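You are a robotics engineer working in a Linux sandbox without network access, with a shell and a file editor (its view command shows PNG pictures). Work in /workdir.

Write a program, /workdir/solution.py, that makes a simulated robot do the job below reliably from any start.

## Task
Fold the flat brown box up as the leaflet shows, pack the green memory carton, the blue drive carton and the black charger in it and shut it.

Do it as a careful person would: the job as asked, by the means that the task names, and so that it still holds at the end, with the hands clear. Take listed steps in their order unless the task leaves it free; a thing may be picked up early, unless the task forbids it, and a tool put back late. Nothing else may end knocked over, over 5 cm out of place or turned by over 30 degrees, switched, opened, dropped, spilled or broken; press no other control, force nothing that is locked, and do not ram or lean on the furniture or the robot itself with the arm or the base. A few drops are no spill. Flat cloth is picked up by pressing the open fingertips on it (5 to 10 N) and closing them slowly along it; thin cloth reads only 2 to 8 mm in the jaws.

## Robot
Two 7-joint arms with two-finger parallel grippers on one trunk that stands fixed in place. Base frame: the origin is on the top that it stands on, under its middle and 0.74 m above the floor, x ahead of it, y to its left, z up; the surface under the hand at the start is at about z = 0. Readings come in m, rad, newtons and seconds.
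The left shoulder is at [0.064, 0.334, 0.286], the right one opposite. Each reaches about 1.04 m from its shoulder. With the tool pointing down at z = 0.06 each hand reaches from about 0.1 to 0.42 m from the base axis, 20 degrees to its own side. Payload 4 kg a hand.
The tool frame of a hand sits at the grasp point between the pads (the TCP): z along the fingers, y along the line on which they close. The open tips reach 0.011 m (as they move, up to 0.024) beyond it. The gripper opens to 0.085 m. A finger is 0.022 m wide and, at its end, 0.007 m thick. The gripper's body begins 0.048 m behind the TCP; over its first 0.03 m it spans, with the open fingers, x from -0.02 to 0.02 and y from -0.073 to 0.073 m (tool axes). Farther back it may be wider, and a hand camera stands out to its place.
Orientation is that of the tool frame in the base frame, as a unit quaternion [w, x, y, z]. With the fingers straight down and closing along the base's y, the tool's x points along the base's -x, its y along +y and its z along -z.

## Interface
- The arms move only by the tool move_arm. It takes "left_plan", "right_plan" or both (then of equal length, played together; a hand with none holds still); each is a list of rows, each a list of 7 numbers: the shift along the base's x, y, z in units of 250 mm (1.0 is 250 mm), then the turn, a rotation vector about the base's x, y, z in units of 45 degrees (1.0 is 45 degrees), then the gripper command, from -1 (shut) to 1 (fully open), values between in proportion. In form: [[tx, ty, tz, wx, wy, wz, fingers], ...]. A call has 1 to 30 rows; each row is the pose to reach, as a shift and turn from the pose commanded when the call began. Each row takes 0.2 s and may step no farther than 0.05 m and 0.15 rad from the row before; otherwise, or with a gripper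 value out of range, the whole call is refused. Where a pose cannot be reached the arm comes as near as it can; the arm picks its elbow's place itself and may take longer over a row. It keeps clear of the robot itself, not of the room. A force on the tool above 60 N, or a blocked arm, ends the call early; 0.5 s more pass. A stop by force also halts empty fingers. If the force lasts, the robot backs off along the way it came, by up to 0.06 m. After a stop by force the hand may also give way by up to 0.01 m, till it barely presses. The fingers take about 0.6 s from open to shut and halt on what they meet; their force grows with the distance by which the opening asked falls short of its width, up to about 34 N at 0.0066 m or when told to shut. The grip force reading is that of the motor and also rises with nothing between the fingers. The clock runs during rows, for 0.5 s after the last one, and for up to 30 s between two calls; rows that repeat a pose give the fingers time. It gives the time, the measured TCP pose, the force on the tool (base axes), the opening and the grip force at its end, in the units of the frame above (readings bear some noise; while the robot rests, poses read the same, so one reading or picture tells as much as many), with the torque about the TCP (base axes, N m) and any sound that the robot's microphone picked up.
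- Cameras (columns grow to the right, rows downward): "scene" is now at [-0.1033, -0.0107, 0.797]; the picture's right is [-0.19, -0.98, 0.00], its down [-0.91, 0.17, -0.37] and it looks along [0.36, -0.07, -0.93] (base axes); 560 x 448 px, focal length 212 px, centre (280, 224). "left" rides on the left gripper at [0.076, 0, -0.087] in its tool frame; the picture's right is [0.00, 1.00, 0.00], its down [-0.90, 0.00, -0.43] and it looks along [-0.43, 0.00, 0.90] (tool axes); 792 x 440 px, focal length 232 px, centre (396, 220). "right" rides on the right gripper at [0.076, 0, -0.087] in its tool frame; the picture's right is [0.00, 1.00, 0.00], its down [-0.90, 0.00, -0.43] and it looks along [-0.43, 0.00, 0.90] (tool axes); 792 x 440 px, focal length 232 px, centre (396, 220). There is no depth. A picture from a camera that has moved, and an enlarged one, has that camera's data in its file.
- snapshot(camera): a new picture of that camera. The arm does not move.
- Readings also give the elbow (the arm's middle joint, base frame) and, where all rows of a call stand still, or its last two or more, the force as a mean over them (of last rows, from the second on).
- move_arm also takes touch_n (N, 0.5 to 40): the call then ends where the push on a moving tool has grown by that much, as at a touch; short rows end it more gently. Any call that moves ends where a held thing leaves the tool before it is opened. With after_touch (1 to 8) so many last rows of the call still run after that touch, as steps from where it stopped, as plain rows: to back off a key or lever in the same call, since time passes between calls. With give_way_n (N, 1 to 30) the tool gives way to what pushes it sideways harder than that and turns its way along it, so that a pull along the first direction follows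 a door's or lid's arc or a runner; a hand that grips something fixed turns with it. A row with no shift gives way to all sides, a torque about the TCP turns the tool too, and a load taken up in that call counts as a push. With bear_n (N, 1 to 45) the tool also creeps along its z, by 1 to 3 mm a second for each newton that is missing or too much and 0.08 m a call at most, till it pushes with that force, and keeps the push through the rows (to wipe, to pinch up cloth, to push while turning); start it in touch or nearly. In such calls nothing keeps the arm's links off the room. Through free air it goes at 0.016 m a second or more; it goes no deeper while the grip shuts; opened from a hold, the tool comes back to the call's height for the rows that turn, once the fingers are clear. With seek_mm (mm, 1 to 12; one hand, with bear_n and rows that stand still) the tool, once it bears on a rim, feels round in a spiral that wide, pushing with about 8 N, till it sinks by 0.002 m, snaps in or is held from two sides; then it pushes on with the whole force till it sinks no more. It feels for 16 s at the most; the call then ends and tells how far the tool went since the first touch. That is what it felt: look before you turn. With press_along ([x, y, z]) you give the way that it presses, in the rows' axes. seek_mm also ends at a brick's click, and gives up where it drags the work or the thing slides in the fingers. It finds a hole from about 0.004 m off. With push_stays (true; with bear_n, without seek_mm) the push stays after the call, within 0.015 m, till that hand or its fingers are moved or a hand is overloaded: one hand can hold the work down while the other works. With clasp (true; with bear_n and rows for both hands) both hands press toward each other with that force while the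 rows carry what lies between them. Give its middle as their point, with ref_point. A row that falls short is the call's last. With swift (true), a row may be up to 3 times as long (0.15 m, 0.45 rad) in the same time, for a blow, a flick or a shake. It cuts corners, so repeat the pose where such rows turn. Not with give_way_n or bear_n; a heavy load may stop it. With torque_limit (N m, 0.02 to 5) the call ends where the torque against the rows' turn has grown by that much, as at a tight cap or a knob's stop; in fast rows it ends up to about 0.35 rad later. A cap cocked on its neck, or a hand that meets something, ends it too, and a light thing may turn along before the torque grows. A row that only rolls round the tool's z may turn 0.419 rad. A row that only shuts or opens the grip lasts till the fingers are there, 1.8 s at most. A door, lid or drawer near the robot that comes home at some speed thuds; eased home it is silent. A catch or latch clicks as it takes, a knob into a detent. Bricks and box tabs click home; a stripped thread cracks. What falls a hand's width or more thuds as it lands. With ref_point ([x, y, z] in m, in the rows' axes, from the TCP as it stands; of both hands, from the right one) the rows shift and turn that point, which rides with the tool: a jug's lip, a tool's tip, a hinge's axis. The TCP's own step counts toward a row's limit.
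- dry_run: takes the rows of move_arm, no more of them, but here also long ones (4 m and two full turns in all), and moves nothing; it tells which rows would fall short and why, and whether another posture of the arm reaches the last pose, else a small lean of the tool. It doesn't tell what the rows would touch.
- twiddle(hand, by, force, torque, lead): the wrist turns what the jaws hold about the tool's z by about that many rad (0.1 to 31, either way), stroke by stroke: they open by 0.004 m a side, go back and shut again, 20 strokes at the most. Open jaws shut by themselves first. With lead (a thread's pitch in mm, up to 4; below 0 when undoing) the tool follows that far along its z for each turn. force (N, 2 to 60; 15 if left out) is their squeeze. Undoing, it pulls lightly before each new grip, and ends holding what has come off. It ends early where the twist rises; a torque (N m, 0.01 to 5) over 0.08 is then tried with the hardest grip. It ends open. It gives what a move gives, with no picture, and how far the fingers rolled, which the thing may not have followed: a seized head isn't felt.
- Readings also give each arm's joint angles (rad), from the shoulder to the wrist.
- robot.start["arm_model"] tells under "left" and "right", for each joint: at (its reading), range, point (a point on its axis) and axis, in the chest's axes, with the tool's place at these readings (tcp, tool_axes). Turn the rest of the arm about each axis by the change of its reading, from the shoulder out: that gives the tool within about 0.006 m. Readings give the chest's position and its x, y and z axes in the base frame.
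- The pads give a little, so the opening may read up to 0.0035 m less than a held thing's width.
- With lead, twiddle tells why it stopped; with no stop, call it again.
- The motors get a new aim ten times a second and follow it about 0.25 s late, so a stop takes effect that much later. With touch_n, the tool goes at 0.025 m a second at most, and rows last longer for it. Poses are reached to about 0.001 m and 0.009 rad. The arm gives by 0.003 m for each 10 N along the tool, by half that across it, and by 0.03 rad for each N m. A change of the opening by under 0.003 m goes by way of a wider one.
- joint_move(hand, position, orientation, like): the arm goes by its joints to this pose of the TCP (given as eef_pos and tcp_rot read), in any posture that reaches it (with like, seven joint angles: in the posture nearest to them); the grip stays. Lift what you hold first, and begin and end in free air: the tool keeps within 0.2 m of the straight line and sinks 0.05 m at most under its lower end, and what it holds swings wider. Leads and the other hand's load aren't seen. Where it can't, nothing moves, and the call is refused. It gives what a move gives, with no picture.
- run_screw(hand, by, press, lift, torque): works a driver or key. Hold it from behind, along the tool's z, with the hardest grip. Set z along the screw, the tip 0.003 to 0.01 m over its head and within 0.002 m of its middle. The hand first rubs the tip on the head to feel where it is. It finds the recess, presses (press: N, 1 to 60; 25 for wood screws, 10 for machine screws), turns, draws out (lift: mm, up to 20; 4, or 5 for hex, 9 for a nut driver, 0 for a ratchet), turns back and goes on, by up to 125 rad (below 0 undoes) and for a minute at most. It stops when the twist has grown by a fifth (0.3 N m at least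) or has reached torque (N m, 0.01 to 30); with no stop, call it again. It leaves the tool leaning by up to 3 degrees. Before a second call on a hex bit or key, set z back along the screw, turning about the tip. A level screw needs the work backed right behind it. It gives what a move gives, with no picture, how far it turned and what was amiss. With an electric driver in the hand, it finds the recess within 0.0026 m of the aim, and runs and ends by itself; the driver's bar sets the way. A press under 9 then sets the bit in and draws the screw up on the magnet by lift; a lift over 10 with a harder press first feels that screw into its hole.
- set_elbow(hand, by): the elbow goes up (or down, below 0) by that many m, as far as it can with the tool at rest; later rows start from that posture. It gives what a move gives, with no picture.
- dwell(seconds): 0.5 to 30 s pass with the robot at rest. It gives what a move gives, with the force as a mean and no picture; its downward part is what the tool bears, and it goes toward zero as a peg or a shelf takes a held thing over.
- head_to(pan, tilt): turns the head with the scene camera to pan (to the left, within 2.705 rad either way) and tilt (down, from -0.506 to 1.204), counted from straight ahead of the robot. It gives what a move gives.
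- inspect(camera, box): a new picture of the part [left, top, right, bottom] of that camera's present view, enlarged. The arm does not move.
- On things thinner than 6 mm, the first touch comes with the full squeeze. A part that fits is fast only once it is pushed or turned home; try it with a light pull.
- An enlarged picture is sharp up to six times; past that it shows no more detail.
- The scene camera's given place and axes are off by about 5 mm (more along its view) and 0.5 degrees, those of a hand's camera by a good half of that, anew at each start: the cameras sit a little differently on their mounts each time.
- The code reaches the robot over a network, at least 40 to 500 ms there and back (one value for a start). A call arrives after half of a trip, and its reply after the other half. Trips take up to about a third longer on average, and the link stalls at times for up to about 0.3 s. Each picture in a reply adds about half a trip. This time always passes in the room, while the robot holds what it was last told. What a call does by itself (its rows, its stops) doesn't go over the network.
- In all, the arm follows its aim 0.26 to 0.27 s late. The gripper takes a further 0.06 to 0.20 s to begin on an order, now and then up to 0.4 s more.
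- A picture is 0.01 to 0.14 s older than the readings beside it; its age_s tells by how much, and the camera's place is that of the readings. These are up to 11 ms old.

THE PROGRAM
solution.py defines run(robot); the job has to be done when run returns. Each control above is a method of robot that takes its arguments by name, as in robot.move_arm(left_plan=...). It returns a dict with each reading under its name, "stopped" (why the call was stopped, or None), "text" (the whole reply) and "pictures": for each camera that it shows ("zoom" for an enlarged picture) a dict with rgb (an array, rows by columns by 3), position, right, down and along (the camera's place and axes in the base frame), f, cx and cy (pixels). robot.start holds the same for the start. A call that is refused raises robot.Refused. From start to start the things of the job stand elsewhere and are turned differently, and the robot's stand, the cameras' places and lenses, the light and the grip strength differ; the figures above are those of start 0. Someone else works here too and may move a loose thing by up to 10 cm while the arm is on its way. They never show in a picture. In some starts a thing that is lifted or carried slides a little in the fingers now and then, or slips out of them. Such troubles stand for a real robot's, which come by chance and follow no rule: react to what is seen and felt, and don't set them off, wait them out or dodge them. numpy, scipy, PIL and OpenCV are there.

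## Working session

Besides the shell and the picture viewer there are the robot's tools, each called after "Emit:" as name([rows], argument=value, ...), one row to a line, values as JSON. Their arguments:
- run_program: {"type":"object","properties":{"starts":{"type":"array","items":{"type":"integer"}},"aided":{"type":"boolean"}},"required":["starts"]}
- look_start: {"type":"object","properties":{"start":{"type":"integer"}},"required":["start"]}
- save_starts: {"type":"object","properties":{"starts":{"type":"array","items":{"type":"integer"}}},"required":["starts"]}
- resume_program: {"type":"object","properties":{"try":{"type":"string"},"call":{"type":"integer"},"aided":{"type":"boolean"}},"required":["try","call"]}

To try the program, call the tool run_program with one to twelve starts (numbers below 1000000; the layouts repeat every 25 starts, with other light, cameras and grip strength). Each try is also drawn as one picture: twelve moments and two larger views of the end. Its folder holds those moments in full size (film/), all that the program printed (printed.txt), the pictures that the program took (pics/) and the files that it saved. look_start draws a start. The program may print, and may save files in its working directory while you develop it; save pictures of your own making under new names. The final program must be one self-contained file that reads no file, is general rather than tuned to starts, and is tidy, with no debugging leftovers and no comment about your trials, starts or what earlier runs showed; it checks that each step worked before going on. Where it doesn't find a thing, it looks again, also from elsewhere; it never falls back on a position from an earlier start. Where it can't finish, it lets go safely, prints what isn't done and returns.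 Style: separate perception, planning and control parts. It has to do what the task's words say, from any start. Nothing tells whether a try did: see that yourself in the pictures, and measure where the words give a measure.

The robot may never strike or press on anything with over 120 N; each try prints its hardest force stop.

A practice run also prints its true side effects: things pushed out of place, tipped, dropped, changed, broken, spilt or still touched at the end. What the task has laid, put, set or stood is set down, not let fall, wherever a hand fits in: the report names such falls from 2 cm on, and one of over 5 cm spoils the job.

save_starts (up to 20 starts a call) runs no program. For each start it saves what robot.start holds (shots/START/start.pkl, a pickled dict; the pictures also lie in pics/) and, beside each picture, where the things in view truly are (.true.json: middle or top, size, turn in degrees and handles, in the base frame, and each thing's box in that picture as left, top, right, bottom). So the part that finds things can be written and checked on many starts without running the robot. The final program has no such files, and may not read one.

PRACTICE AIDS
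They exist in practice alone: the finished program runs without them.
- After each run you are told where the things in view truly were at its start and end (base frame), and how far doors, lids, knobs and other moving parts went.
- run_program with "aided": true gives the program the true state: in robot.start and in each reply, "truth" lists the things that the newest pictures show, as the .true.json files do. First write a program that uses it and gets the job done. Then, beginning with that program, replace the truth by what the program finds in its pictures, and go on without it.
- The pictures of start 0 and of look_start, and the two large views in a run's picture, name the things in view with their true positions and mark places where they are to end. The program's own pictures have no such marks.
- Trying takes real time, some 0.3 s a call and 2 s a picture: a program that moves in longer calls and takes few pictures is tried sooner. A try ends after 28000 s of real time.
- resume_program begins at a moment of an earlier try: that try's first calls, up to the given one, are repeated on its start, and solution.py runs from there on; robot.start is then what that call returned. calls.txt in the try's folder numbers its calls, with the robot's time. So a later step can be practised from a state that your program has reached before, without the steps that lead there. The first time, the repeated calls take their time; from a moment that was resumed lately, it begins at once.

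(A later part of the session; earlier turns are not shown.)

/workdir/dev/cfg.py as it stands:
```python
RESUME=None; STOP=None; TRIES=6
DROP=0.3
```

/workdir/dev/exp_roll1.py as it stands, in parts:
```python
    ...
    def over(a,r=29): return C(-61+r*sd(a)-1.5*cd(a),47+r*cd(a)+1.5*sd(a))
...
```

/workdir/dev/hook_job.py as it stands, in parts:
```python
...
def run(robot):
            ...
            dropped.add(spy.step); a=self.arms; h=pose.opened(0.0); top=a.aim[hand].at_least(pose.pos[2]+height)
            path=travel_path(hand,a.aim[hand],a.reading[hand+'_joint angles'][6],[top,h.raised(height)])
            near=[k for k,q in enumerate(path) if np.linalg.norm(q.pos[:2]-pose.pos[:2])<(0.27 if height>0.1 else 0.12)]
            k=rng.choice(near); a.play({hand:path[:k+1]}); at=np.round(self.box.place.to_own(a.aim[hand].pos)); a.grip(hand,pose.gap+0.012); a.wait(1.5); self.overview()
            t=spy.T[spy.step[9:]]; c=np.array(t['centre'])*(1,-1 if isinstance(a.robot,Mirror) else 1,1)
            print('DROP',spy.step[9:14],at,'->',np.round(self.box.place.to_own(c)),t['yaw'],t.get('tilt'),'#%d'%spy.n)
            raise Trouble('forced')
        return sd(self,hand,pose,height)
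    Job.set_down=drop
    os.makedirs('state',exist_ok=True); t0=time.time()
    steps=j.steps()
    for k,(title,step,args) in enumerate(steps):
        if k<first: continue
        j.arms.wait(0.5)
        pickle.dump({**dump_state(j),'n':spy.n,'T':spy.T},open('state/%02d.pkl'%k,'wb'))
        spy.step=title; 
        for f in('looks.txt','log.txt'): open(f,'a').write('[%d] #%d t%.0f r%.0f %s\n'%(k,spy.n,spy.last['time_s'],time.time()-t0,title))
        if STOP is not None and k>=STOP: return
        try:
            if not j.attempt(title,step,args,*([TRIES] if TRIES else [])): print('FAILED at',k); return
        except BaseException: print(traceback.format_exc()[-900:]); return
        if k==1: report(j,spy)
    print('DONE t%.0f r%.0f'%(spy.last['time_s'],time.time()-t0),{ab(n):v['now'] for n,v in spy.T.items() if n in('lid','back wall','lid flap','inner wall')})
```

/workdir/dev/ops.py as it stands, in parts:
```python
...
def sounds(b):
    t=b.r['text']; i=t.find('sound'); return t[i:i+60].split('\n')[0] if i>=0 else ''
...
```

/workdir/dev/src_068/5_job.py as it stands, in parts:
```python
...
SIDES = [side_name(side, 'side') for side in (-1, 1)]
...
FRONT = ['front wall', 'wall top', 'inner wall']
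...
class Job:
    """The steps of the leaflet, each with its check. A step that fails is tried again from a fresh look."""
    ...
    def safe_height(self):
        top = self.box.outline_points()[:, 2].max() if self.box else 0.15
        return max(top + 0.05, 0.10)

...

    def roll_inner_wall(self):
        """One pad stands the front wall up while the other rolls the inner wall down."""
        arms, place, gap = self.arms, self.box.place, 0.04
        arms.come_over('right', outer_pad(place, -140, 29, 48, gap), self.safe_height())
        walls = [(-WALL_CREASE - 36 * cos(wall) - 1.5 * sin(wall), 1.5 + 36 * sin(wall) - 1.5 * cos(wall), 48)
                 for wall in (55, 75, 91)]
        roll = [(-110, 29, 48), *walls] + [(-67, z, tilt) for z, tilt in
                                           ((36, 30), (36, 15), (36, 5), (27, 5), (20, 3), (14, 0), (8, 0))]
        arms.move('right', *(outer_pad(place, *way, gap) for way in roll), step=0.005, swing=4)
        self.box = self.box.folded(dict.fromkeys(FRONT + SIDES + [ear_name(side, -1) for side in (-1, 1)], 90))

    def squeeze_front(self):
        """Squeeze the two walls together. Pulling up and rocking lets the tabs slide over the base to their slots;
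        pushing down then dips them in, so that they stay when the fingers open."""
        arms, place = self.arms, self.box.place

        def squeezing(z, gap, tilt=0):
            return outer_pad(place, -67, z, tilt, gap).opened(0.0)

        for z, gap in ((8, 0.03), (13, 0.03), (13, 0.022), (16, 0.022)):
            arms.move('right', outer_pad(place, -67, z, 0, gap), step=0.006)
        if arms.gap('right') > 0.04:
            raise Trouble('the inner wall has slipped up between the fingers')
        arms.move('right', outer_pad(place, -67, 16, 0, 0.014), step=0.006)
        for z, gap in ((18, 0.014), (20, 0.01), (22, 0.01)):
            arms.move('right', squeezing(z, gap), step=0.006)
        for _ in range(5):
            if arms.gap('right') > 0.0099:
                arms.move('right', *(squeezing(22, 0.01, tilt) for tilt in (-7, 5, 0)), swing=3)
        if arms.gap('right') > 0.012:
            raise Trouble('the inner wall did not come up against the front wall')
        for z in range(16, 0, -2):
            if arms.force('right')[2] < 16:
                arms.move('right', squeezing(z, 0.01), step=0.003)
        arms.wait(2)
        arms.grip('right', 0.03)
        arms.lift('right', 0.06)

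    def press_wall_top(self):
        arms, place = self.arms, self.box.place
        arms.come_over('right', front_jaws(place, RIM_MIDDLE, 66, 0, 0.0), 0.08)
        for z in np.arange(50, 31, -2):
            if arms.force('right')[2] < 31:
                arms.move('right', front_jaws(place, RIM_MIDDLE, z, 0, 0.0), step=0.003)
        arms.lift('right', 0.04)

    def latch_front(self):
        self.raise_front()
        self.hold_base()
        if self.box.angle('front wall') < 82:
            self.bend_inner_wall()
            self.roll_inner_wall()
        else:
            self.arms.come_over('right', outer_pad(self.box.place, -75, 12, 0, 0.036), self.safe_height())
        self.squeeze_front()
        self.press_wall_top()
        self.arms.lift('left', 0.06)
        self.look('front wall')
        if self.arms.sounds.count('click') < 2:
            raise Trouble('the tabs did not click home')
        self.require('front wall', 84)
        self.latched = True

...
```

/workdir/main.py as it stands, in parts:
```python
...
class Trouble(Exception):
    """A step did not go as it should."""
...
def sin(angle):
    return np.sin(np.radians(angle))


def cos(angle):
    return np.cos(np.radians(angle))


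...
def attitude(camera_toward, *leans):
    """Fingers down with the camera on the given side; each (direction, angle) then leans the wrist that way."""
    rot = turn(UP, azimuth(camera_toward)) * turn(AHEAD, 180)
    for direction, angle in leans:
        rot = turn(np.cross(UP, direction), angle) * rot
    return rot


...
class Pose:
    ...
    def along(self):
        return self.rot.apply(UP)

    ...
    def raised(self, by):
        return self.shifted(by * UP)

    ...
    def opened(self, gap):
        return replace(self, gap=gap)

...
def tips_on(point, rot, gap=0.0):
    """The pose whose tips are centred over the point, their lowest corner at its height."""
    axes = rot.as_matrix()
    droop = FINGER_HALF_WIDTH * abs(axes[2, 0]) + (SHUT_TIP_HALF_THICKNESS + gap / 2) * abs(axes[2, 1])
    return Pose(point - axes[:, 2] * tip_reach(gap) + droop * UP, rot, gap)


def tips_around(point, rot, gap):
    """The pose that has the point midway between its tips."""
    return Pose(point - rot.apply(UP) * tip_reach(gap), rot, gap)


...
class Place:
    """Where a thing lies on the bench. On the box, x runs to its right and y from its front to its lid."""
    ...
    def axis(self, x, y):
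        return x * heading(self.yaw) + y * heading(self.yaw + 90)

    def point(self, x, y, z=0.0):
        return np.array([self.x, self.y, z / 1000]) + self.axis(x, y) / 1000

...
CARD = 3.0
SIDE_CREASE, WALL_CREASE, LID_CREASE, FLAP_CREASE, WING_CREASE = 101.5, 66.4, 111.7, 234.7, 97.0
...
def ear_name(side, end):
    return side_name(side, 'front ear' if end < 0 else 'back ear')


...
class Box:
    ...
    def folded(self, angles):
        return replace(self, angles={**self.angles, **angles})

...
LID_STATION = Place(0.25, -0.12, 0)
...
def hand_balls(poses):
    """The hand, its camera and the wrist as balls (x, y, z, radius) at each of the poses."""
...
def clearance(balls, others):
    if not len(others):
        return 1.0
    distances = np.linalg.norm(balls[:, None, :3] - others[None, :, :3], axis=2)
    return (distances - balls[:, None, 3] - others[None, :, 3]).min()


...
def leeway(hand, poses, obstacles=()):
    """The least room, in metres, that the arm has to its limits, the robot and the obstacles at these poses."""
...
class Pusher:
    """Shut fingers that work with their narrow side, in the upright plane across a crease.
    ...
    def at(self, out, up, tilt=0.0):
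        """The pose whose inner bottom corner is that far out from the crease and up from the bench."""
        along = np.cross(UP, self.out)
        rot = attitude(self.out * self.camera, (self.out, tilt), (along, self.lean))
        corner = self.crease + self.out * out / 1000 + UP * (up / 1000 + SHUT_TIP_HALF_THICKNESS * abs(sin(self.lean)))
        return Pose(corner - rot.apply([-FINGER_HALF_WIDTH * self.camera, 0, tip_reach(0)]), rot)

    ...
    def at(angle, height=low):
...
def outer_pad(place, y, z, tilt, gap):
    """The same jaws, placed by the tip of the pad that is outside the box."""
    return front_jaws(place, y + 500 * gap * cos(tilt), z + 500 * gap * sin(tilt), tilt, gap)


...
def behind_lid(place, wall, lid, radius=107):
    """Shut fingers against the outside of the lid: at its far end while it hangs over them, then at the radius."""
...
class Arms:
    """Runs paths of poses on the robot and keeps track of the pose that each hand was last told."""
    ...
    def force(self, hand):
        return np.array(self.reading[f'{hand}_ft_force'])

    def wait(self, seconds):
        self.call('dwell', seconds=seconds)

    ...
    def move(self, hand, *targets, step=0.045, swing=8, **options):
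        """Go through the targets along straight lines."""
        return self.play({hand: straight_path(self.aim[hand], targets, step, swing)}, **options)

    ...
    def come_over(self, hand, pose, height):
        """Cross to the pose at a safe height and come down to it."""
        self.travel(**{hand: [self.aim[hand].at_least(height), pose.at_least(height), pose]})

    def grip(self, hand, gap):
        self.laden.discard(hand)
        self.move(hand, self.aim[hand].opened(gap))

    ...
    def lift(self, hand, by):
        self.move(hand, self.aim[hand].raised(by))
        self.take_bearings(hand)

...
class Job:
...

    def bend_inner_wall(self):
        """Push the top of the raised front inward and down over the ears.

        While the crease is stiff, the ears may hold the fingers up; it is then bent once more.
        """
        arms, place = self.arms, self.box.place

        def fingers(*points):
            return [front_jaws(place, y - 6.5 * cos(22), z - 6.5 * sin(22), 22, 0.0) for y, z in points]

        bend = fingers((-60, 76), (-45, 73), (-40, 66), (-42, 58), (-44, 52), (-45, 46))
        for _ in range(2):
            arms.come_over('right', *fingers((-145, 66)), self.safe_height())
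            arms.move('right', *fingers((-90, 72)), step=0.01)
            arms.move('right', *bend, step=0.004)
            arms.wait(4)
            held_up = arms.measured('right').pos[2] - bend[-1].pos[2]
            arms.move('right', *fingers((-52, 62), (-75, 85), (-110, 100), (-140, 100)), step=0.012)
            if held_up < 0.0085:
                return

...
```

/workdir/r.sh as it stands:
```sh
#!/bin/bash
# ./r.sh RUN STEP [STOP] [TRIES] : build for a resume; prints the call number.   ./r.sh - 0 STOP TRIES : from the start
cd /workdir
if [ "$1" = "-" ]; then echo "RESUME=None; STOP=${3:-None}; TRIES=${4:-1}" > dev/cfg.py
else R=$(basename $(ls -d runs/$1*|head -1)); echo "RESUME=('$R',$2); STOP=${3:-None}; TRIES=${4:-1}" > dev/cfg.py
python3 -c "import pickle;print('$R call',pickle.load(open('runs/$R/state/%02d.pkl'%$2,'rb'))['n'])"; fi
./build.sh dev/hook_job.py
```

View /tmp/v.png

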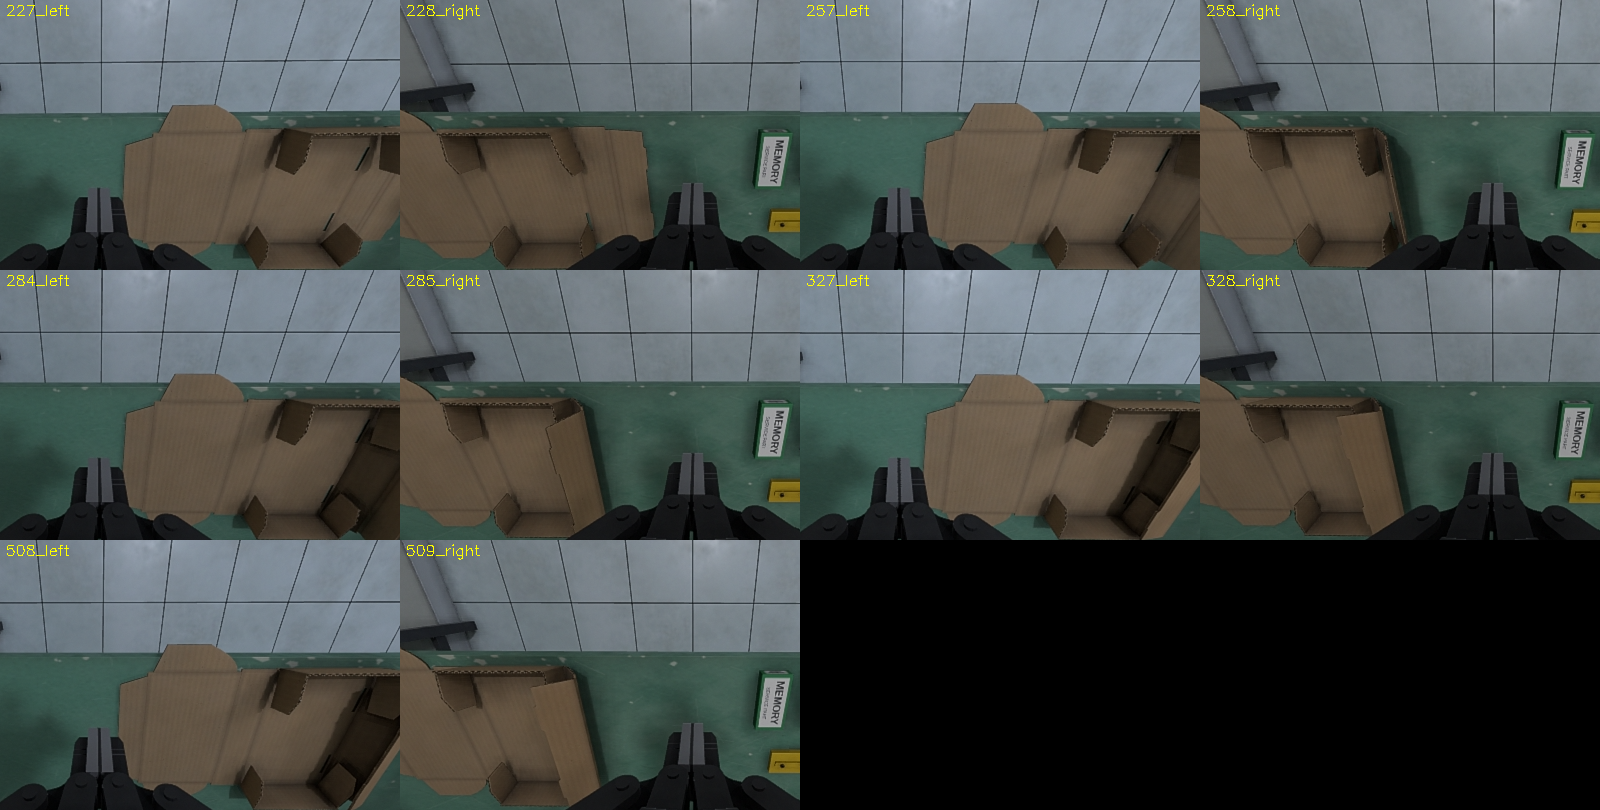

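```bash
cd /workdir; cat > dev/lt.sh <<'E'
#!/bin/bash
# dev/lt.sh RUN nlines : latch log from the first roll on, compact
awk '/^\[10\]/{p=1} /^\[11\]/{p=0} p' /workdir/runs/$1/log.txt | awk '/roll_inner/{p=1} p' | head -${2:-14} | sed -E 's/ move / /; s/stopped in row ([0-9]+) \(right hand\): the held[^|]*/LEFT\1 /; s/\| \[[^]]*\] [-0-9.]+//; s/_inner_wall|_front//; s/ (lfe|rfe|ls|rs)=[0-9]+//g; s/r\[[0-9]+,/[/; s/  */ /g'
E
chmod +x dev/lt.sh; for r in 065_start124 066_start103 066_start133 067_start132 067_start141 067_start145; do echo == $r; dev/lt.sh $r 13; done; echo; for r in runs/06[567]*; do n=$(awk '/^\[10\]/{p=1} /^\[11\]/{p=0} p' $r/log.txt 2>/dev/null | grep "left the tool" | awk '{print $3}' | tr '\n' ' '); echo "$(basename $r) $n"; done | sed 's/_start/_/; s/_inner_wall//g; s/_front//g'
```

```text
== 065_start124
221 roll:1906 [-186,59] F[0,0,0] g39.9 <54.1 38.8 1.5 tab -89.1,91.3> ff0
222 roll:1911 [-92,63] F[1,-6,20] g43.3 <91.0 72.2 27.4 tab -13.4,40.3> ff13
223 roll:1911 [-92,34] F[-2,-8,16] g45.7 <90.6 98.4 56.4 tab -39.7,3.7> ff13
224 squeeze:1923 [-94,34] F[-2,0,11] g44.9 <89.5 97.8 58.7 tab -41.0,3.7> ff25
225 squeeze:1923 [-94,34] F[-2,1,1] g44.9 <89.1 97.8 59.3 tab -41.4,3.7> ff24
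226 squeeze:1923 [-95,37] F[-5,6,5] g42.4 <88.6 97.8 60.0 tab -42.0,3.7> ff25
227 squeeze:1923 [-96,41] F[-3,2,6] g39.2 <88.6 97.6 60.4 tab -42.1,3.6> ff24
228 squeeze:1926 [-98,45] F[-2,7,14] g34.8 <88.6 97.5 60.6 tab -42.2,3.6> ff27
229 squeeze:1928 [-99,48] F[-1,0,19] g31.1 <88.6 97.4 60.7 tab -42.2,3.6> ff32
230 squeeze:1928 [-103,45] F[0,-4,2] g18.0 LEFT1 <89.1 86.2 76.3 tab -45.5,3.5> ff40
231 let_go:1599 [-102,46] F[0,2,2] g34.7 <87.4 82.8 62.5 tab -33.5,11.2> ff1
232 let_go:1600 [-104,92] F[0,0,0] g34.5 <54.4 57.0 39.5 tab -49.8,67.4> ff0
233 let_go:1605 l[360,270,196] F[1,-1,0] g0.0 [-269,211] F[0,1,0] g0.0 <54.3 57.0 39.5 tab -49.9,67.4> ff33
== 066_start103
239 roll:1946 [-184,60] F[0,0,0] g40.0 <52.5 52.9 3.0 tab -77.5,88.1> ff0
240 roll:1951 [-90,62] F[2,-2,6] g41.3 <90.8 91.9 11.4 tab -13.9,35.2> ff2
241 roll:1951 [-89,31] F[0,0,3] g40.6 <90.5 97.1 46.8 tab -32.1,8.3> ff2
242 squeeze:1963 [-94,32] F[1,-3,3] g51.5 <83.8 33.7 40.7 tab -25.1,70.0> ff20
243 squeeze:1963 [-94,33] F[2,-2,-7] g51.1 <84.3 34.1 37.7 tab -25.3,71.5> ff19
244 squeeze:1963 [-97,34] F[-1,0,-7] g50.4 <80.5 36.5 37.4 tab -29.0,72.5> ff20
245 squeeze:1963 [-97,37] F[2,-1,-8] g50.4 bw=2 <80.1 35.6 37.4 tab -29.9,73.4> ff19
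246 let_go:1624 [-97,38] F[0,-1,-1] g67.8 <63.2 46.1 24.0 tab -52.8,82.3> ff0
247 let_go:1625 [-98,86] F[0,0,0] g66.3 <52.6 47.1 23.8 tab -67.2,83.0> ff0
248 let_go:1630 l[362,271,198] F[0,0,1] g0.0 [-266,210] F[0,0,0] g0.0 bw=0 <52.5 47.1 23.8 tab -67.4,83.0> ff31
249 let_go:1630 l[360,269,211] F[0,-1,0] g0.0 <52.5 47.1 23.8 tab -67.4,83.0> ff31
 #252 look (241,-40,-0.8) err -0.6,-0.2,0.2 fw 51/52 wt 57/47 iw 16/24
253 hold:1814 l[250,-2,44] F[0,0,0] g0.0 <52.5 47.1 23.8 tab -67.4,83.0> ff31
== 066_start133
233 roll:1946 l[250,180,58] F[0,0,-1] g40.0 <53.1 53.2 1.5 tab -77.5,88.5> ff0
234 roll:1951 l[251,91,60] F[2,0,5] g40.8 <90.7 95.7 9.8 tab -14.4,33.1> ff0
235 roll:1951 l[251,90,32] F[0,2,0] g54.7 <79.2 66.9 21.4 tab -23.9,60.0> ff2
236 squeeze:1963 l[250,96,35] F[1,3,4] g49.2 <82.4 41.0 33.4 tab -26.0,70.5> ff20
237 squeeze:1963 l[250,96,36] F[2,2,-4] g48.8 <84.3 40.3 28.9 tab -25.5,73.0> ff17
238 squeeze:1963 l[250,99,37] F[3,-1,-2] g47.8 <81.1 41.4 29.3 tab -28.9,74.1> ff18
239 squeeze:1963 l[250,99,41] F[1,2,-4] g45.5 <82.0 36.0 29.4 tab -30.4,77.5> ff18
240 let_go:1624 l[250,99,41] F[0,0,-1] g62.9 <63.8 44.6 21.9 tab -54.3,84.1> ff0
241 let_go:1625 l[265,98,89] F[0,-1,0] g61.4 <53.2 45.2 21.8 tab -69.3,84.7> ff0
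242 let_go:1630 l[360,271,206] F[0,0,-1] g0.1 [-270,198] F[1,0,0] g0.2 <53.0 45.2 21.8 tab -69.5,84.7> ff28
243 let_go:1630 [-269,209] F[-1,0,0] g0.2 <53.0 45.2 21.8 tab -69.5,84.7> ff28
 #246 look (244,-40,-0.5) err 0.5,-0.2,-0.5 fw 51/53 wt 4/45 iw 70/22
247 hold:1814 [-1,40] F[0,0,0] g0.2 <53.0 45.2 21.8 tab -69.5,84.7> ff28
== 067_start132
278 roll:2007 [-184,60] F[1,0,0] g39.9 <53.7 54.3 1.6 tab -75.5,88.3> ff0
279 roll:2012 [-91,60] F[0,-4,15] g43.0 <91.0 91.3 13.1 tab -14.0,34.2> ff8
280 roll:2012 [-91,31] F[1,-4,5] g51.5 LEFT7 <85.0 45.5 23.8 tab -24.1,72.1> ff17
281 roll:2012 [-89,32] F[-1,-6,10] g51.9 <88.4 42.9 21.7 tab -21.8,73.1> ff15
282 squeeze:2024 [-92,31] F[0,-3,6] g52.3 <84.5 45.8 22.4 tab -25.1,73.2> ff14
283 squeeze:2024 [-93,33] F[-1,-2,-3] g51.4 <84.7 43.0 22.4 tab -26.2,75.3> ff13
284 squeeze:2024 [-96,35] F[-1,-2,0] g49.6 <81.3 43.3 22.3 tab -30.5,77.4> ff10
285 squeeze:2024 [-97,38] F[-1,-3,1] g46.7 <81.9 41.7 19.3 tab -32.0,80.1> ff12
286 let_go:1667 [-95,37] F[0,-1,0] g63.8 <68.2 49.4 19.0 tab -46.4,81.6> ff0
287 let_go:1668 [-96,85] F[1,0,0] g63.3 <53.8 49.7 18.7 tab -66.9,84.1> ff0
288 let_go:1673 l[360,273,197] F[-1,-1,1] g0.1 [-270,212] F[1,0,1] g0.0 <53.7 49.7 18.7 tab -67.0,84.1> ff20
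289 let_go:1673 l[360,269,210] F[0,-1,0] g0.1 <53.7 49.7 18.7 tab -67.0,84.1> ff21
 #292 look (242,-41,0.1) err -0.0,1.0,0.1 fw 52/54 wt 61/50 iw 9/19 rfe 77/86
== 067_start141
244 roll:2007 [-179,61] F[-1,0,0] g39.8 <52.6 51.1 1.7 tab -80.0,88.9> ff0
245 roll:2012 [-87,57] F[1,-1,9] g41.7 <90.7 97.6 12.8 tab -15.7,29.1> ff3
246 roll:2012 [-86,33] F[-1,-2,11] g43.7 <90.6 99.0 55.6 tab -39.5,3.7> ff6
247 squeeze:2024 [-88,34] F[-3,2,6] g42.3 <88.6 98.0 59.8 tab -42.0,3.6> ff31
248 squeeze:2024 [-89,37] F[-1,0,4] g38.8 <88.6 97.5 60.5 tab -42.1,3.6> ff29
249 squeeze:2024 [-91,41] F[-2,2,16] g33.6 <88.6 97.3 60.9 tab -42.2,3.6> ff32
250 squeeze:2024 [-94,41] F[0,-1,-1] g22.4 LEFT1 <88.9 97.1 59.4 tab -41.0,4.0> ff4
251 squeeze:2024 [-94,41] F[2,-3,2] g22.6 <88.9 97.2 59.4 tab -41.1,4.0> ff4
252 squeeze:2027 [-96,42] F[3,2,3] g20.1 <88.6 90.1 71.2 tab -44.5,3.6> ff22
253 squeeze:2029 [-97,42] F[2,0,-2] g17.6 <88.8 81.6 83.9 tab -47.8,3.5> ff38
254 squeeze:2029 [-99,42] F[2,1,-3] g14.0 <89.2 72.9 98.6 tab -52.8,3.4> ff24
255 squeeze:2029 [-101,43] F[3,-2,-7] g9.2 <90.2 70.3 109.8 tab -59.8,3.0> ff44
256 squeeze:2037 [-101,43] F[3,-3,10] g9.2 <90.1 70.5 109.7 tab -59.9,3.0> ff44
== 067_start145
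235 roll:2007 l[245,182,58] F[0,-1,1] g39.9 <53.2 52.4 1.5 tab -78.0,88.8> ff0
236 roll:2012 l[251,90,58] F[1,3,9] g42.1 <90.8 96.0 12.4 tab -15.1,30.8> ff4
237 roll:2012 l[251,88,31] F[2,3,4] g40.2 <90.4 96.9 36.5 tab -25.7,13.9> ff4
238 squeeze:2024 l[251,93,29] F[1,1,1] g32.1 <88.6 96.6 52.6 tab -35.8,7.0> ff7
239 squeeze:2024 l[250,93,33] F[0,0,-4] g31.2 <88.3 96.6 53.2 tab -36.3,7.0> ff6
240 squeeze:2024 l[250,97,34] F[0,-2,-5] g24.8 <88.6 96.5 61.9 tab -42.4,3.6> ff12
241 squeeze:2024 l[250,97,37] F[2,1,-4] g23.5 <88.6 96.3 62.1 tab -42.4,3.7> ff10
242 squeeze:2027 l[250,100,39] F[0,0,0] g17.7 <88.8 79.6 87.0 tab -48.7,3.5> ff17
243 squeeze:2029 l[250,104,40] F[0,6,0] g9.1 <90.4 70.9 109.3 tab -59.8,2.9> ff38
244 squeeze:2029 l[250,104,41] F[0,3,-5] g9.1 <89.9 71.0 109.2 tab -59.9,2.9> ff38
245 squeeze:2029 l[250,103,42] F[-2,1,-6] g9.1 <89.9 70.8 109.4 tab -59.9,2.9> ff38
246 squeeze:2037 l[250,104,40] F[-1,5,0] g9.1 <90.1 71.1 109.0 tab -59.8,2.9> ff38
247 squeeze:2037 l[250,104,40] F[-2,5,6] g9.1 <90.1 71.2 109.0 tab -59.8,2.9> ff38

065_101 
065_105 
065_114 squeeze:1923 
065_116 
065_117 
065_121 
065_123 squeeze:1923 squeeze:1923 
065_124 squeeze:1928 squeeze:1923 
066_100 
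066_103 squeeze:1963 
066_105 
066_107 
066_116 
066_120 
066_121 squeeze:1963 
066_124 roll:1951 
066_133 
066_143 
067_125 
067_126 
067_130 
067_132 roll:2012 
067_136 
067_139 squeeze:2024 
067_141 squeeze:2024 
067_145 
067_149 
067_153 roll:2012 squeeze:2024 squeeze:2024 
067_158 roll:2012 
067_168 
```

```bash
cd /workdir; sed -n 1,178p src/3_planning.py; sed -n 322,380p src/5_job.py
```

```text
# ======================================================================================================
# Planning: hand poses for each move, chosen for reach and clearance
# ======================================================================================================

SIDES_STATION = Place(0.237, 0.0, 90)
TURNING_STATION = Place(0.15, 0.0, -90)
FRONT_STATION = Place(0.237, -0.04, 0)
LID_STATION = Place(0.25, -0.12, 0)
WORK_STRIP, WORK_DEPTH = (-0.345, 0.275), (-0.075, 0.435)
PACKING_DEPTH, ABOVE_ITEMS = 11, 33
BENCH_PLAY, TRAY_PLAY, RELEASE_PLAY = 22, 12, 9
BOUNDS_MIDDLE, BOUNDS_HALF_SIZE = (0.22, 0.0, 0.25), (0.40, 0.80, 0.30)

SHOULDERS = {hand: np.array([0.06, SIDE[hand] * 0.33, 0.286]) for hand in HANDS}
LEAST_WRIST_DISTANCE = 0.245
MOST_ROLL = 166
ROBOT_BALLS = np.array([(0, 0, z, 0.052) for z in (0.0, 0.04)]
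                       + [(x, 0, z, 0.032) for x in (0.02, 0.048) for z in (0.05, 0.08)]
                       + [(0, 0, z, 0.035) for z in np.arange(0.1, 0.5, 0.04)]
                       + [(0.06, y, z, 0.05) for y in (-0.333, 0.333) for z in np.arange(0, 0.33, 0.04)])
FINGER_BALLS, FINGER_BALL_SLACK = 6, 0.018
LEAST_ROOM = -0.004
REST_JOINTS = [0.2, 0.15, 0.0, 2.05, 0.0, 0.92, -0.2]


def rest_pose(hand):
    """Out of the other hand's way, with the camera on the work."""
    return Pose(np.array([0.36, SIDE[hand] * 0.27, 0.21]), attitude(AHEAD))


def viewpoints(hand):
    """Poses from which the hand's camera sees the middle of the bench, the trunk's side and the outer part."""
    side = SIDE[hand]
    return [Pose(np.array([x, side * y, z]), attitude(heading(side * camera)))
            for x, y, z, camera in ((0.26, 0.04, 0.21, -90), (0.20, 0.12, 0.18, 60), (0.33, 0.34, 0.20, 60))]


def hand_balls(poses):
    """The hand, its camera and the wrist as balls (x, y, z, radius) at each of the poses."""
    placed = []
    for pose in poses:
        half = 500 * pose.gap
        pairs = ((half + 3, 13, 12), (half + 4, -4, 13), (0.8 * half + 16, -27, 22), (40 + half / 6, -56, 26))
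        balls = [(0, sign * y, z, radius) for y, z, radius in pairs for sign in (1, -1)]
        balls += [(0, 0, -75, 40), (0, 0, -110, 42), (-32, 0, -103, 29), (55, 0, -102, 26), (80, 0, -102, 25),
                  (52, 18, -152, 34), (52, -18, -152, 34)] + [(0, 0, -z, 47) for z in (160, 205, 250, 295, 335)]
        balls = np.array(balls) / 1000
        balls[:, :3] = pose.rot.apply(balls[:, :3]) + pose.pos
        placed.append(balls)
    return np.concatenate(placed)


def card_balls(box, in_tray):
    """The edges of the card that stand up from the bench, as balls.

    A hand that works in the tray passes closer to the side walls than balls can tell, so these are then left out.
    """
    points = box.outline_points()
    x, _, z = box.place.to_own(points).T
    points = points[(z > 12) & ~(in_tray & (np.abs(x) > 90) & (z < RIM_HEIGHT + 6))]
    return np.column_stack([points, np.zeros(len(points))])


def wall_balls(right_end, left_end, far_end):
    """Huge balls for the walls at which the bench may end, and for the leaflet, which leans away from the work.

    It stands beyond the work if the bench runs on there, and else behind the trunk.
    """
    stand = WORK_DEPTH[bool(far_end > WORK_DEPTH[1] + 0.05)]
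    sides = [(0.25, end + np.sign(end) * 50, 0.2, 50) for end in (right_end, left_end)]
    return np.array(sides + [(stand + np.sign(stand) * 50 * cos(20), 0, -50 * sin(20), 50)])


def elbow_swing(hand, pose, elbow):
    """How far the elbow stands out of the upright plane through shoulder and wrist."""
    return abs((elbow - SHOULDERS[hand]) @ heading(outward(hand, pose) + 90))


def clearance(balls, others):
    if not len(others):
        return 1.0
    distances = np.linalg.norm(balls[:, None, :3] - others[None, :, :3], axis=2)
    return (distances - balls[:, None, 3] - others[None, :, 3]).min()


def split_attitude(rot):
    """The camera's azimuth and the lean (a rotation vector) that make up a tool orientation."""
    along = rot.apply(UP)
    axis = np.cross(along, UP)
    size = np.linalg.norm(axis)
    lean = axis / size * np.arctan2(size, -along[2]) if size > 1e-9 else np.zeros(3)
    return azimuth((Rotation.from_rotvec(-lean) * rot).apply(AHEAD)), lean


def outward(hand, pose):
    """The camera's azimuth at which the last joint is in the middle of its range."""
    return azimuth(pose.wrist - SHOULDERS[hand])


def leeway(hand, poses, obstacles=()):
    """The least room, in metres, that the arm has to its limits, the robot and the obstacles at these poses."""
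    reach = min(np.linalg.norm(pose.wrist - SHOULDERS[hand]) for pose in poses) - LEAST_WRIST_DISTANCE
    rolls = [wrap(split_attitude(pose.rot)[0] - outward(hand, pose)) for pose in poses]
    roll = (MOST_ROLL - np.abs(np.degrees(np.unwrap(np.radians(rolls)))).max()) / 1000
    balls = hand_balls(poses)
    body = balls.reshape(len(poses), -1, 4)[:, FINGER_BALLS:]
    return min(reach, roll, (body[..., 2] - body[..., 3]).min(), clearance(balls, ROBOT_BALLS),
               clearance(balls, obstacles))


def best_choice(options, what, enough=0.022):
    """Of (leeway, cost, choice) options, the cheapest choice that has enough room, or else the roomiest."""
    options = [option for option in options if option[0] > LEAST_ROOM]
    if not options:
        raise Trouble(f'no way to reach {what}')
    return max(options, key=lambda option: min(option[0], enough) - option[1])[2]


def within_bounds(poses):
    """The poses, provided that they all lie over the bench."""
    if not all(np.all(np.abs(pose.pos - BOUNDS_MIDDLE) < BOUNDS_HALF_SIZE) for pose in poses):
        raise Trouble('a move would leave the work space')
    return poses


def straight_path(start, targets, step, swing):
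    """Poses along straight lines through the targets, at most a step and a swing apart."""
    path = []
    for target in within_bounds(targets):
        change = (target.rot * start.rot.inv()).as_rotvec()
        shift = target.pos - start.pos
        count = int(max(np.linalg.norm(shift) / step, np.degrees(np.linalg.norm(change)) / swing)) + 1
        path += [Pose(start.pos + shift * share, Rotation.from_rotvec(change * share) * start.rot, target.gap)
                 for share in np.linspace(0, 1, count + 1)[1:]]
        start = target
    return path


def travel_path(hand, start, last_joint, targets):
    """Like straight_path, but the tool rolls the way round that keeps the last joint within its range,
    and each leg bows out as far as it must to stay clear of the shoulder and the trunk."""
    camera, lean = split_attitude(start.rot)
    near = outward(hand, start) - SIDE[hand] * np.degrees(last_joint)
    camera = near + wrap(camera - near)
    bows = [(0.0, AHEAD), *itertools.product((0.03, 0.06, 0.09, 0.12, 0.16), (AHEAD, LEFTWARD, -LEFTWARD))]
    path = []
    for target in within_bounds(targets):
        next_camera, next_lean = split_attitude(target.rot)
        next_camera = outward(hand, target) + wrap(next_camera - outward(hand, target))
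        shift, roll, tilt = target.pos - start.pos, next_camera - camera, next_lean - lean
        turning = np.hypot(roll, np.degrees(np.linalg.norm(tilt)))
        needed, legs = min(leeway(hand, [start]), leeway(hand, [target]), 0.012) - 0.003, []
        for bow, way in bows:
            count = int(max(np.linalg.norm(np.abs(shift) + np.pi * bow * np.abs(way)) / 0.045, turning / 7)) + 1
            leg = [Pose(start.pos + shift * share + bow * np.sin(np.pi * share) * way,
                        Rotation.from_rotvec(lean + tilt * share) * attitude(heading(camera + roll * share)),
                        target.gap) for share in np.linspace(0, 1, count + 1)[1:]]
            legs.append((min(leeway(hand, leg), needed) - 0.02 * bow, leg))
            if legs[-1][0] >= needed - 0.02 * bow:
                break
        path += max(legs, key=lambda leg: leg[0])[1]
        start, camera, lean = target, next_camera, next_lean
    return path


def plan_hold(hand, points, obstacles):
    """A pose that presses the shut fingers on one of the points, clear of the obstacles."""
    options = []
    for (rank, point), camera, ahead, aside in itertools.product(
            enumerate(points), (0, -90, 90), (0, 10, 20, 30), (-20, -10, 0, 10, 20)):
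        pose = tips_on(point, attitude(heading(camera), (AHEAD, ahead), (LEFTWARD, aside)))
        cost = 0.0002 * np.hypot(ahead, aside) + 0.001 * rank
        options.append((leeway(hand, [pose, pose.raised(0.07)], obstacles), cost, pose))
    return best_choice(options, 'a place to hold the box')


    def slide_blank(self, goal):
        """Take the flat blank between the two hands, by its edges, and slide it to the goal."""
        arms, places = self.arms, places_between(self.box.place, goal, pitch=3)
        edges = plan_clasp(places)
        arms.travel(**{hand: [edges[hand](places[0], 10).raised(0.08)] for hand in HANDS})
        self.confirm_box(*HANDS)
        for off, up, step in ((10, 0.01, 0.045), (10, 0, 0.004), (-2.5, 0, 0.004)):
            arms.play({hand: straight_path(arms.aim[hand], [edges[hand](places[0], off).raised(up)], step, 8)
                       for hand in HANDS})
        arms.play({hand: [edges[hand](place, -2.5) for place in places] for hand in HANDS})
        arms.play({hand: [edges[hand](goal, off) for off in (1, 5, 9)] for hand in HANDS})
        self.box = replace(self.box, place=goal)

    def slide_box(self, goal):
        """Pinch a wall that stands and slide the box to the goal by it."""
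        arms, start = self.arms, self.box.place
        swing = wrap(goal.yaw - start.yaw)
        places = places_between(start, goal, swing % 360 if swing < -120 else swing)
        if self.latched and abs(swing) < 30:
            hand, path = 'right', [front_jaws(place, RIM_MIDDLE, ABOVE_ITEMS, 0, 0.0) for place in places]
        else:
            hand, path = plan_carry(self.box, 1, places)
        jaws = path[0].opened(0.04)
        arms.come_over(hand, jaws.raised(0.06), self.safe_height())
        self.confirm_box(OTHER[hand])
        if arms.move(hand, jaws, step=0.005, touch_n=6):
            raise Trouble('the fingers came down on the wall')
        arms.grip(hand, 0.0)
        arms.move(hand, *path[1:])
        arms.grip(hand, 0.04)
        arms.lift(hand, 0.06)
        self.box = replace(self.box, place=goal)

    def is_at(self, station, slack=12):
        distance, turned = self.box.place.strays(station)
        return distance < slack and turned < slack / 2

    def bring_box(self, station, slack=12):
        """Bring the part-folded box to the station, by a wall that already stands."""
        for _ in range(3):
            if self.is_at(station, slack):
                return
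            self.clear_the_way()
            self.slide_box(station)
            self.look(*[name for name in SIDES if self.box.angle(name) > 45 and not self.latched])
        raise Trouble('the box did not follow the hand')

    def bring_blank(self):
        for _ in range(4):
            self.clear_the_way()
            station = SIDES_STATION if sin(self.box.place.yaw) > 0 else TURNING_STATION
            if self.is_at(station):
                return
            self.slide_blank(station)
        raise Trouble('the blank did not follow the hands')

    # ---- folding

    def hold(self, hand, pose, force, slack=5):
```

```bash
cd /workdir; sed -n '/^def attitude/,/^def tips_around/p' src/1_geometry.py; grep -n "def tips_around" -A12 src/1_geometry.py; cat > /tmp/t.py <<'E'
import sys; sys.path.insert(0,'/workdir')
from main import *
for px,py,yaw in ((0.237,-0.04,0),(0.227,-0.032,4)):
    place=Place(px,py,yaw)
    R=[outer_pad(place,-67,16,0,0.01),outer_pad(place,-77,16,0,0.03),outer_pad(place,-77,76,0,0.03)]
    rb=hand_balls(R)
    rot = attitude(place.axis(0, 1), (place.axis(1, 0), 8), (place.axis(0, 1), 28))
    p=tips_on(place.point(5,28,CARD),rot); print('now',round(1000*clearance(hand_balls([p]),rb)),round(1000*leeway('left',[p])),np.round(np.linalg.norm(p.wrist-R[0].wrist),3))
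    for X in (-60,-80):
      for cam in ((0,1),):
        for lx in (-10,0):
          print(X,lx,end=': ')
          for ly in (10,15,20,25,30):
            rot=attitude(place.axis(*cam),(place.axis(1,0),lx),(place.axis(0,1),ly))
            p=tips_around(place.point(X,-60,49),rot,0)
            print(ly,(round(1000*clearance(hand_balls([p,p.raised(.03)]),rb)),round(1000*leeway('left',[p,p.raised(.03)])),round(1000*np.linalg.norm(p.wrist-R[0].wrist))),end=' ')
          print()
place=LID_STATION
right, back = place.axis(1, 0), place.axis(0, 1)
a=behind_lid(place,90,84,62); b=Pusher(place.point(5, 0), -back, 12).at(53,54,12)
print('shut',round(1000*clearance(hand_balls([a]),hand_balls([b]))),np.linalg.norm(a.wrist-b.wrist),a.wrist,b.wrist)
E
timeout 100 python3 /tmp/t.py; dev/lt.sh 067_start145 30 | tail -17;  dev/lt.sh 066_start100 30 | tail -20
```

```text
def attitude(camera_toward, *leans):
    """Fingers down with the camera on the given side; each (direction, angle) then leans the wrist that way."""
    rot = turn(UP, azimuth(camera_toward)) * turn(AHEAD, 180)
    for direction, angle in leans:
        rot = turn(np.cross(UP, direction), angle) * rot
    return rot


@dataclass(frozen=True)
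class Pose:
    """Place of the TCP, orientation of the tool and opening of the fingers."""
    pos: np.ndarray
    rot: Rotation
    gap: float = 0.0

    @property
    def along(self):
        return self.rot.apply(UP)

    @property
    def wrist(self):
        return self.pos - WRIST_BEHIND_TCP * self.along

    def shifted(self, by):
        return replace(self, pos=self.pos + by)

    def raised(self, by):
        return self.shifted(by * UP)

    def at_least(self, height):
        return self.raised(max(height - self.pos[2], 0.0))

    def backed(self, by):
        return self.shifted(-by * self.along)

    def opened(self, gap):
        return replace(self, gap=gap)

    def apart(self, other):
        """Distance and angle from another pose."""
        return np.linalg.norm(self.pos - other.pos), np.degrees((self.rot * other.rot.inv()).magnitude())


def tips_on(point, rot, gap=0.0):
    """The pose whose tips are centred over the point, their lowest corner at its height."""
    axes = rot.as_matrix()
    droop = FINGER_HALF_WIDTH * abs(axes[2, 0]) + (SHUT_TIP_HALF_THICKNESS + gap / 2) * abs(axes[2, 1])
    return Pose(point - axes[:, 2] * tip_reach(gap) + droop * UP, rot, gap)


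def tips_around(point, rot, gap):
114:def tips_around(point, rot, gap):
115-    """The pose that has the point midway between its tips."""
116-    return Pose(point - rot.apply(UP) * tip_reach(gap), rot, gap)
117-
118-
119-@dataclass(frozen=True)
120-class Place:
121-    """Where a thing lies on the bench. On the box, x runs to its right and y from its front to its lid."""
122-    x: float
123-    y: float
124-    yaw: float
125-
126-    def axis(self, x, y):
now 25 39 0.252
-60 -10: 10 (-9, -6, 227) 15 (-5, -6, 235) 20 (-2, -5, 245) 25 (2, -5, 258) 30 (4, -4, 273) 
-60 0: 10 (-22, 3, 174) 15 (-19, 5, 184) 20 (-15, 6, 198) 25 (-12, 8, 214) 30 (-10, 10, 231) 
-80 -10: 10 (10, -9, 246) 15 (12, -9, 253) 20 (15, -9, 263) 25 (18, -9, 275) 30 (21, -8, 289) 
-80 0: 10 (-5, 1, 192) 15 (-2, 2, 202) 20 (1, 3, 214) 25 (4, 5, 229) 30 (8, 6, 245) 
now 25 26 0.252
-60 -10: 10 (-9, -11, 227) 15 (-5, -11, 235) 20 (-2, -12, 245) 25 (2, -12, 258) 30 (4, -12, 273) 
-60 0: 10 (-22, -2, 174) 15 (-19, -1, 184) 20 (-15, 0, 198) 25 (-12, 2, 214) 30 (-10, 3, 231) 
-80 -10: 10 (10, -14, 246) 15 (12, -13, 253) 20 (15, -13, 263) 25 (18, -12, 275) 30 (21, -12, 289) 
-80 0: 10 (-5, -5, 192) 15 (-2, -4, 202) 20 (1, -3, 214) 25 (4, -2, 229) 30 (8, -1, 245) 
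shut 21 0.23757302649896336 [ 0.28953416 -0.01797416  0.37255419] [ 0.32249561 -0.25324925  0.37289332]
248 squeeze:2037 l[250,104,40] F[-2,5,8] g9.1 <90.1 71.4 108.8 tab -59.8,2.9> ff38
249 squeeze:2037 l[250,104,40] F[-3,6,13] g9.1 <90.2 71.6 108.6 tab -59.8,2.8> ff38
250 squeeze:2037 l[250,104,40] F[-4,9,18] g9.1 <90.3 71.7 108.5 tab -59.8,2.8> ff39
251 dwel squeeze:2038 l[250,104,39] F[-2,8,21] g9.1 [1,28] F[-2,-5,34] g0.0 <90.4 72.3 107.9 tab -59.8,2.7> ff38
252 squeeze:2039 l[250,104,40] F[1,0,0] g30.2 <89.6 74.4 104.3 tab -58.5,2.6> ff0
253 squeeze:2040 l[251,103,92] F[0,-1,-1] g30.2 <89.6 75.1 103.6 tab -58.5,2.5> ff0
254 press_wall_top:2044 l[249,102,89] F[-1,-1,0] g0.0 <89.6 75.5 103.3 tab -58.6,2.4> ff31
255 press_wall_top:2047 l[249,103,75] F[-2,-2,6] g0.0 <89.5 77.9 101.0 tab -58.6,2.2> ff30
256 press_wall_top:2047 l[249,103,74] F[-1,-1,7] g0.0 click, click <89.4 80.6 98.4 tab -58.6,1.8> ff29
257 press_wall_top:2047 l[249,102,74] F[-3,0,16] g0.0 <89.5 80.6 98.4 tab -58.6,1.8> ff30
258 press_wall_top:2047 l[249,102,74] F[-2,1,20] g0.0 <89.5 80.8 98.2 tab -58.6,1.8> ff30
259 press_wall_top:2047 l[249,102,74] F[-2,1,24] g0.0 <89.5 82.8 96.2 tab -58.5,1.6> ff30
260 press_wall_top:2047 l[249,102,74] F[-2,1,27] g0.0 <89.6 84.9 94.1 tab -58.5,1.3> ff29
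261 press_wall_top:2047 l[249,101,73] F[-4,1,32] g0.0 <90.6 88.9 90.1 tab -58.5,0.7> ff30
262 press_wall_top:2048 l[247,103,99] F[0,0,0] g0.0 <89.3 89.3 89.8 tab -58.6,0.8> ff31
263 latch:2060 [0,74] F[0,0,0] g0.0 <89.3 89.3 89.8 tab -58.6,0.8> ff32
264 look:1581 l[361,269,210] F[0,0,0] g0.0 [-269,211] F[0,0,0] g0.0 <89.3 89.3 89.8 tab -58.6,0.8> ff32
249 squeeze:1968 l[250,104,44] F[2,5,-8] g10.3 <89.8 69.7 108.2 tab -58.1,3.1> ff18
250 squeeze:1971 l[250,104,44] F[2,6,-6] g9.9 <89.8 69.5 109.0 tab -58.5,3.1> ff18
251 squeeze:1976 l[250,105,42] F[-1,8,4] g9.6 <90.5 69.9 110.1 tab -59.7,3.0> ff16
252 squeeze:1976 l[250,105,42] F[0,9,11] g9.6 <90.5 70.5 109.6 tab -59.8,2.9> ff16
253 squeeze:1976 l[250,105,42] F[-1,9,14] g9.6 <90.5 72.4 107.7 tab -59.7,2.7> ff16
254 squeeze:1976 l[250,105,41] F[0,10,18] g9.6 <90.5 77.5 102.9 tab -59.8,2.1> ff16
255 dwel squeeze:1977 l[250,104,40] F[0,9,17] g9.6 [2,28] F[1,-5,35] g0.0 click, click <90.5 79.4 101.1 tab -59.8,1.9> ff17
256 squeeze:1978 l[250,105,41] F[1,0,0] g29.8 <89.5 79.2 99.7 tab -58.5,2.0> ff0
257 squeeze:1979 l[250,103,95] F[1,0,0] g29.8 <89.5 79.2 99.7 tab -58.5,2.0> ff0
258 press_wall_top:1983 l[251,104,90] F[-1,-1,0] g0.1 <89.5 79.2 99.7 tab -58.5,2.0> ff21
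259 press_wall_top:1986 l[251,102,75] F[0,3,6] g0.1 <90.0 79.3 99.6 tab -58.5,1.9> ff21
260 press_wall_top:1986 l[251,102,75] F[0,0,12] g0.1 <89.9 79.5 99.5 tab -58.6,1.9> ff20
261 press_wall_top:1986 l[251,101,74] F[0,1,17] g0.1 <90.5 80.4 98.6 tab -58.6,1.7> ff21
262 press_wall_top:1986 l[251,101,74] F[-1,1,21] g0.1 <90.6 84.8 94.2 tab -58.5,1.2> ff21
263 press_wall_top:1986 l[251,101,73] F[-1,2,24] g0.1 <90.6 89.1 90.0 tab -58.6,0.6> ff22
264 press_wall_top:1986 l[251,101,73] F[-1,2,28] g0.1 <90.6 90.3 88.8 tab -58.6,0.5> ff21
265 press_wall_top:1986 l[251,101,73] F[-3,2,34] g0.1 <90.6 92.4 86.7 tab -58.6,0.2> ff21
266 press_wall_top:1987 l[250,102,100] F[0,0,1] g0.1 <89.4 93.3 85.7 tab -58.5,0.3> ff21
267 latch:1999 [1,77] F[0,-1,0] g0.0 <89.4 93.3 85.8 tab -58.6,0.3> ff20
268 look:1536 l[362,270,208] F[1,0,0] g0.1 [-270,208] F[0,0,0] g0.0 <89.4 93.3 85.8 tab -58.6,0.3> ff21
```

```bash
cd /workdir; python3 - <<'E'
p='src/5_job.py'; s=open(p).read()
a=s.index("    def roll_inner_wall(self):"); b=s.index("    def press_wall_top(self):")
s=s[:a]+'''    def roll_inner_wall(self):
        """One pad stands the front wall up while the tip of the other rolls the inner wall over."""
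        arms, place, gap = self.arms, self.box.place, 0.04
        arms.come_over('right', outer_pad(place, -140, 29, 48, gap), self.safe_height())
        walls = [(-WALL_CREASE - 36 * cos(wall) - 1.5 * sin(wall), 1.5 + 36 * sin(wall) - 1.5 * cos(wall), 48)
                 for wall in (55, 75, 91)]
        roll = [(-110, 29, 48), *walls] + [(-67, z, tilt) for z, tilt in ((36, 30), (36, 15), (36, 5), (30, 3))]
        arms.move('right', *(outer_pad(place, *way, gap) for way in roll), step=0.005, swing=4)
        self.box = self.box.folded(dict.fromkeys(FRONT + SIDES + [ear_name(side, -1) for side in (-1, 1)], 90))

    def squeeze_front(self):
        """Lead the inner wall round its arc, the fingertip always short of its edge, and squeeze the two walls
        together. Pulling up and rocking lets the tabs slide over the base to their slots."""
        arms, place = self.arms, self.box.place

        def squeezing(z, gap, tilt=0):
            return outer_pad(place, -67, z, tilt, gap).opened(0.0)

        for z, gap in ((26, 0.035), (21, 0.03), (17, 0.025), (15, 0.02), (16, 0.014)):
            arms.move('right', outer_pad(place, -67, z, 0, gap), step=0.006)
        if arms.gap('right') > 0.038:
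            raise Trouble('the inner wall has slipped up between the fingers')
        for z, gap in ((18, 0.014), (20, 0.01), (22, 0.01)):
            arms.move('right', squeezing(z, gap), step=0.006)
        for _ in range(5):
            if arms.gap('right') > 0.0099:
                arms.move('right', *(squeezing(22, 0.01, tilt) for tilt in (-7, 5, 0)), swing=3)
        if arms.gap('right') > 0.012:
            raise Trouble('the inner wall did not come up against the front wall')

    def tabs_have_clicked(self):
        return self.arms.sounds.count('click') >= 2

    def seat_tabs(self):
        """Push down with an eased grip: one pad slides on the front wall, and the other takes the inner wall along."""
        arms = self.arms
        for z in range(18, 0, -2):
            if not self.tabs_have_clicked() and arms.force('right')[2] < 27:
                arms.move('right', outer_pad(self.box.place, -67, z, 0, 0.01).opened(0.006), step=0.003)
        arms.wait(2)
        arms.grip('right', 0.03)
        arms.lift('right', 0.06)

'''+s[b:]
s=s.replace('''outer_pad(self.box.place, -75, 12, 0, 0.036), self.safe_height())
        self.squeeze_front()
''','''outer_pad(self.box.place, -75, 26, 0, 0.04), self.safe_height())
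        self.squeeze_front()
        self.seat_tabs()
''').replace("if self.arms.sounds.count('click') < 2:","if not self.tabs_have_clicked():")
open(p,'w').write(s)
p='dev/hook_job.py'; s=open(p).read()
s=s.replace("DROP=0\n","DROP=0\nABORT=0\n").replace("    Job.set_down=drop\n",'''    Job.set_down=drop
    mv=Arms.move; todo=[rng.random()<ABORT]
    def abort_move(self,hand,*t,**kw):
        r=mv(self,hand,*t,**kw)
        if todo[0] and spy.step[:4]=='roll' and t[-1].gap==0.014:
            todo[0]=False; self.wait(6); raise Trouble('forced abort')
        return r
    Arms.move=abort_move
''')
open(p,'w').write(s)
E
./r.sh - 0 11 4; echo "ABORT=0.33" >> dev/cfg.py; cat dev/cfg.py
```

```text
RESUME=None; STOP=11; TRIES=4
ABORT=0.33
```

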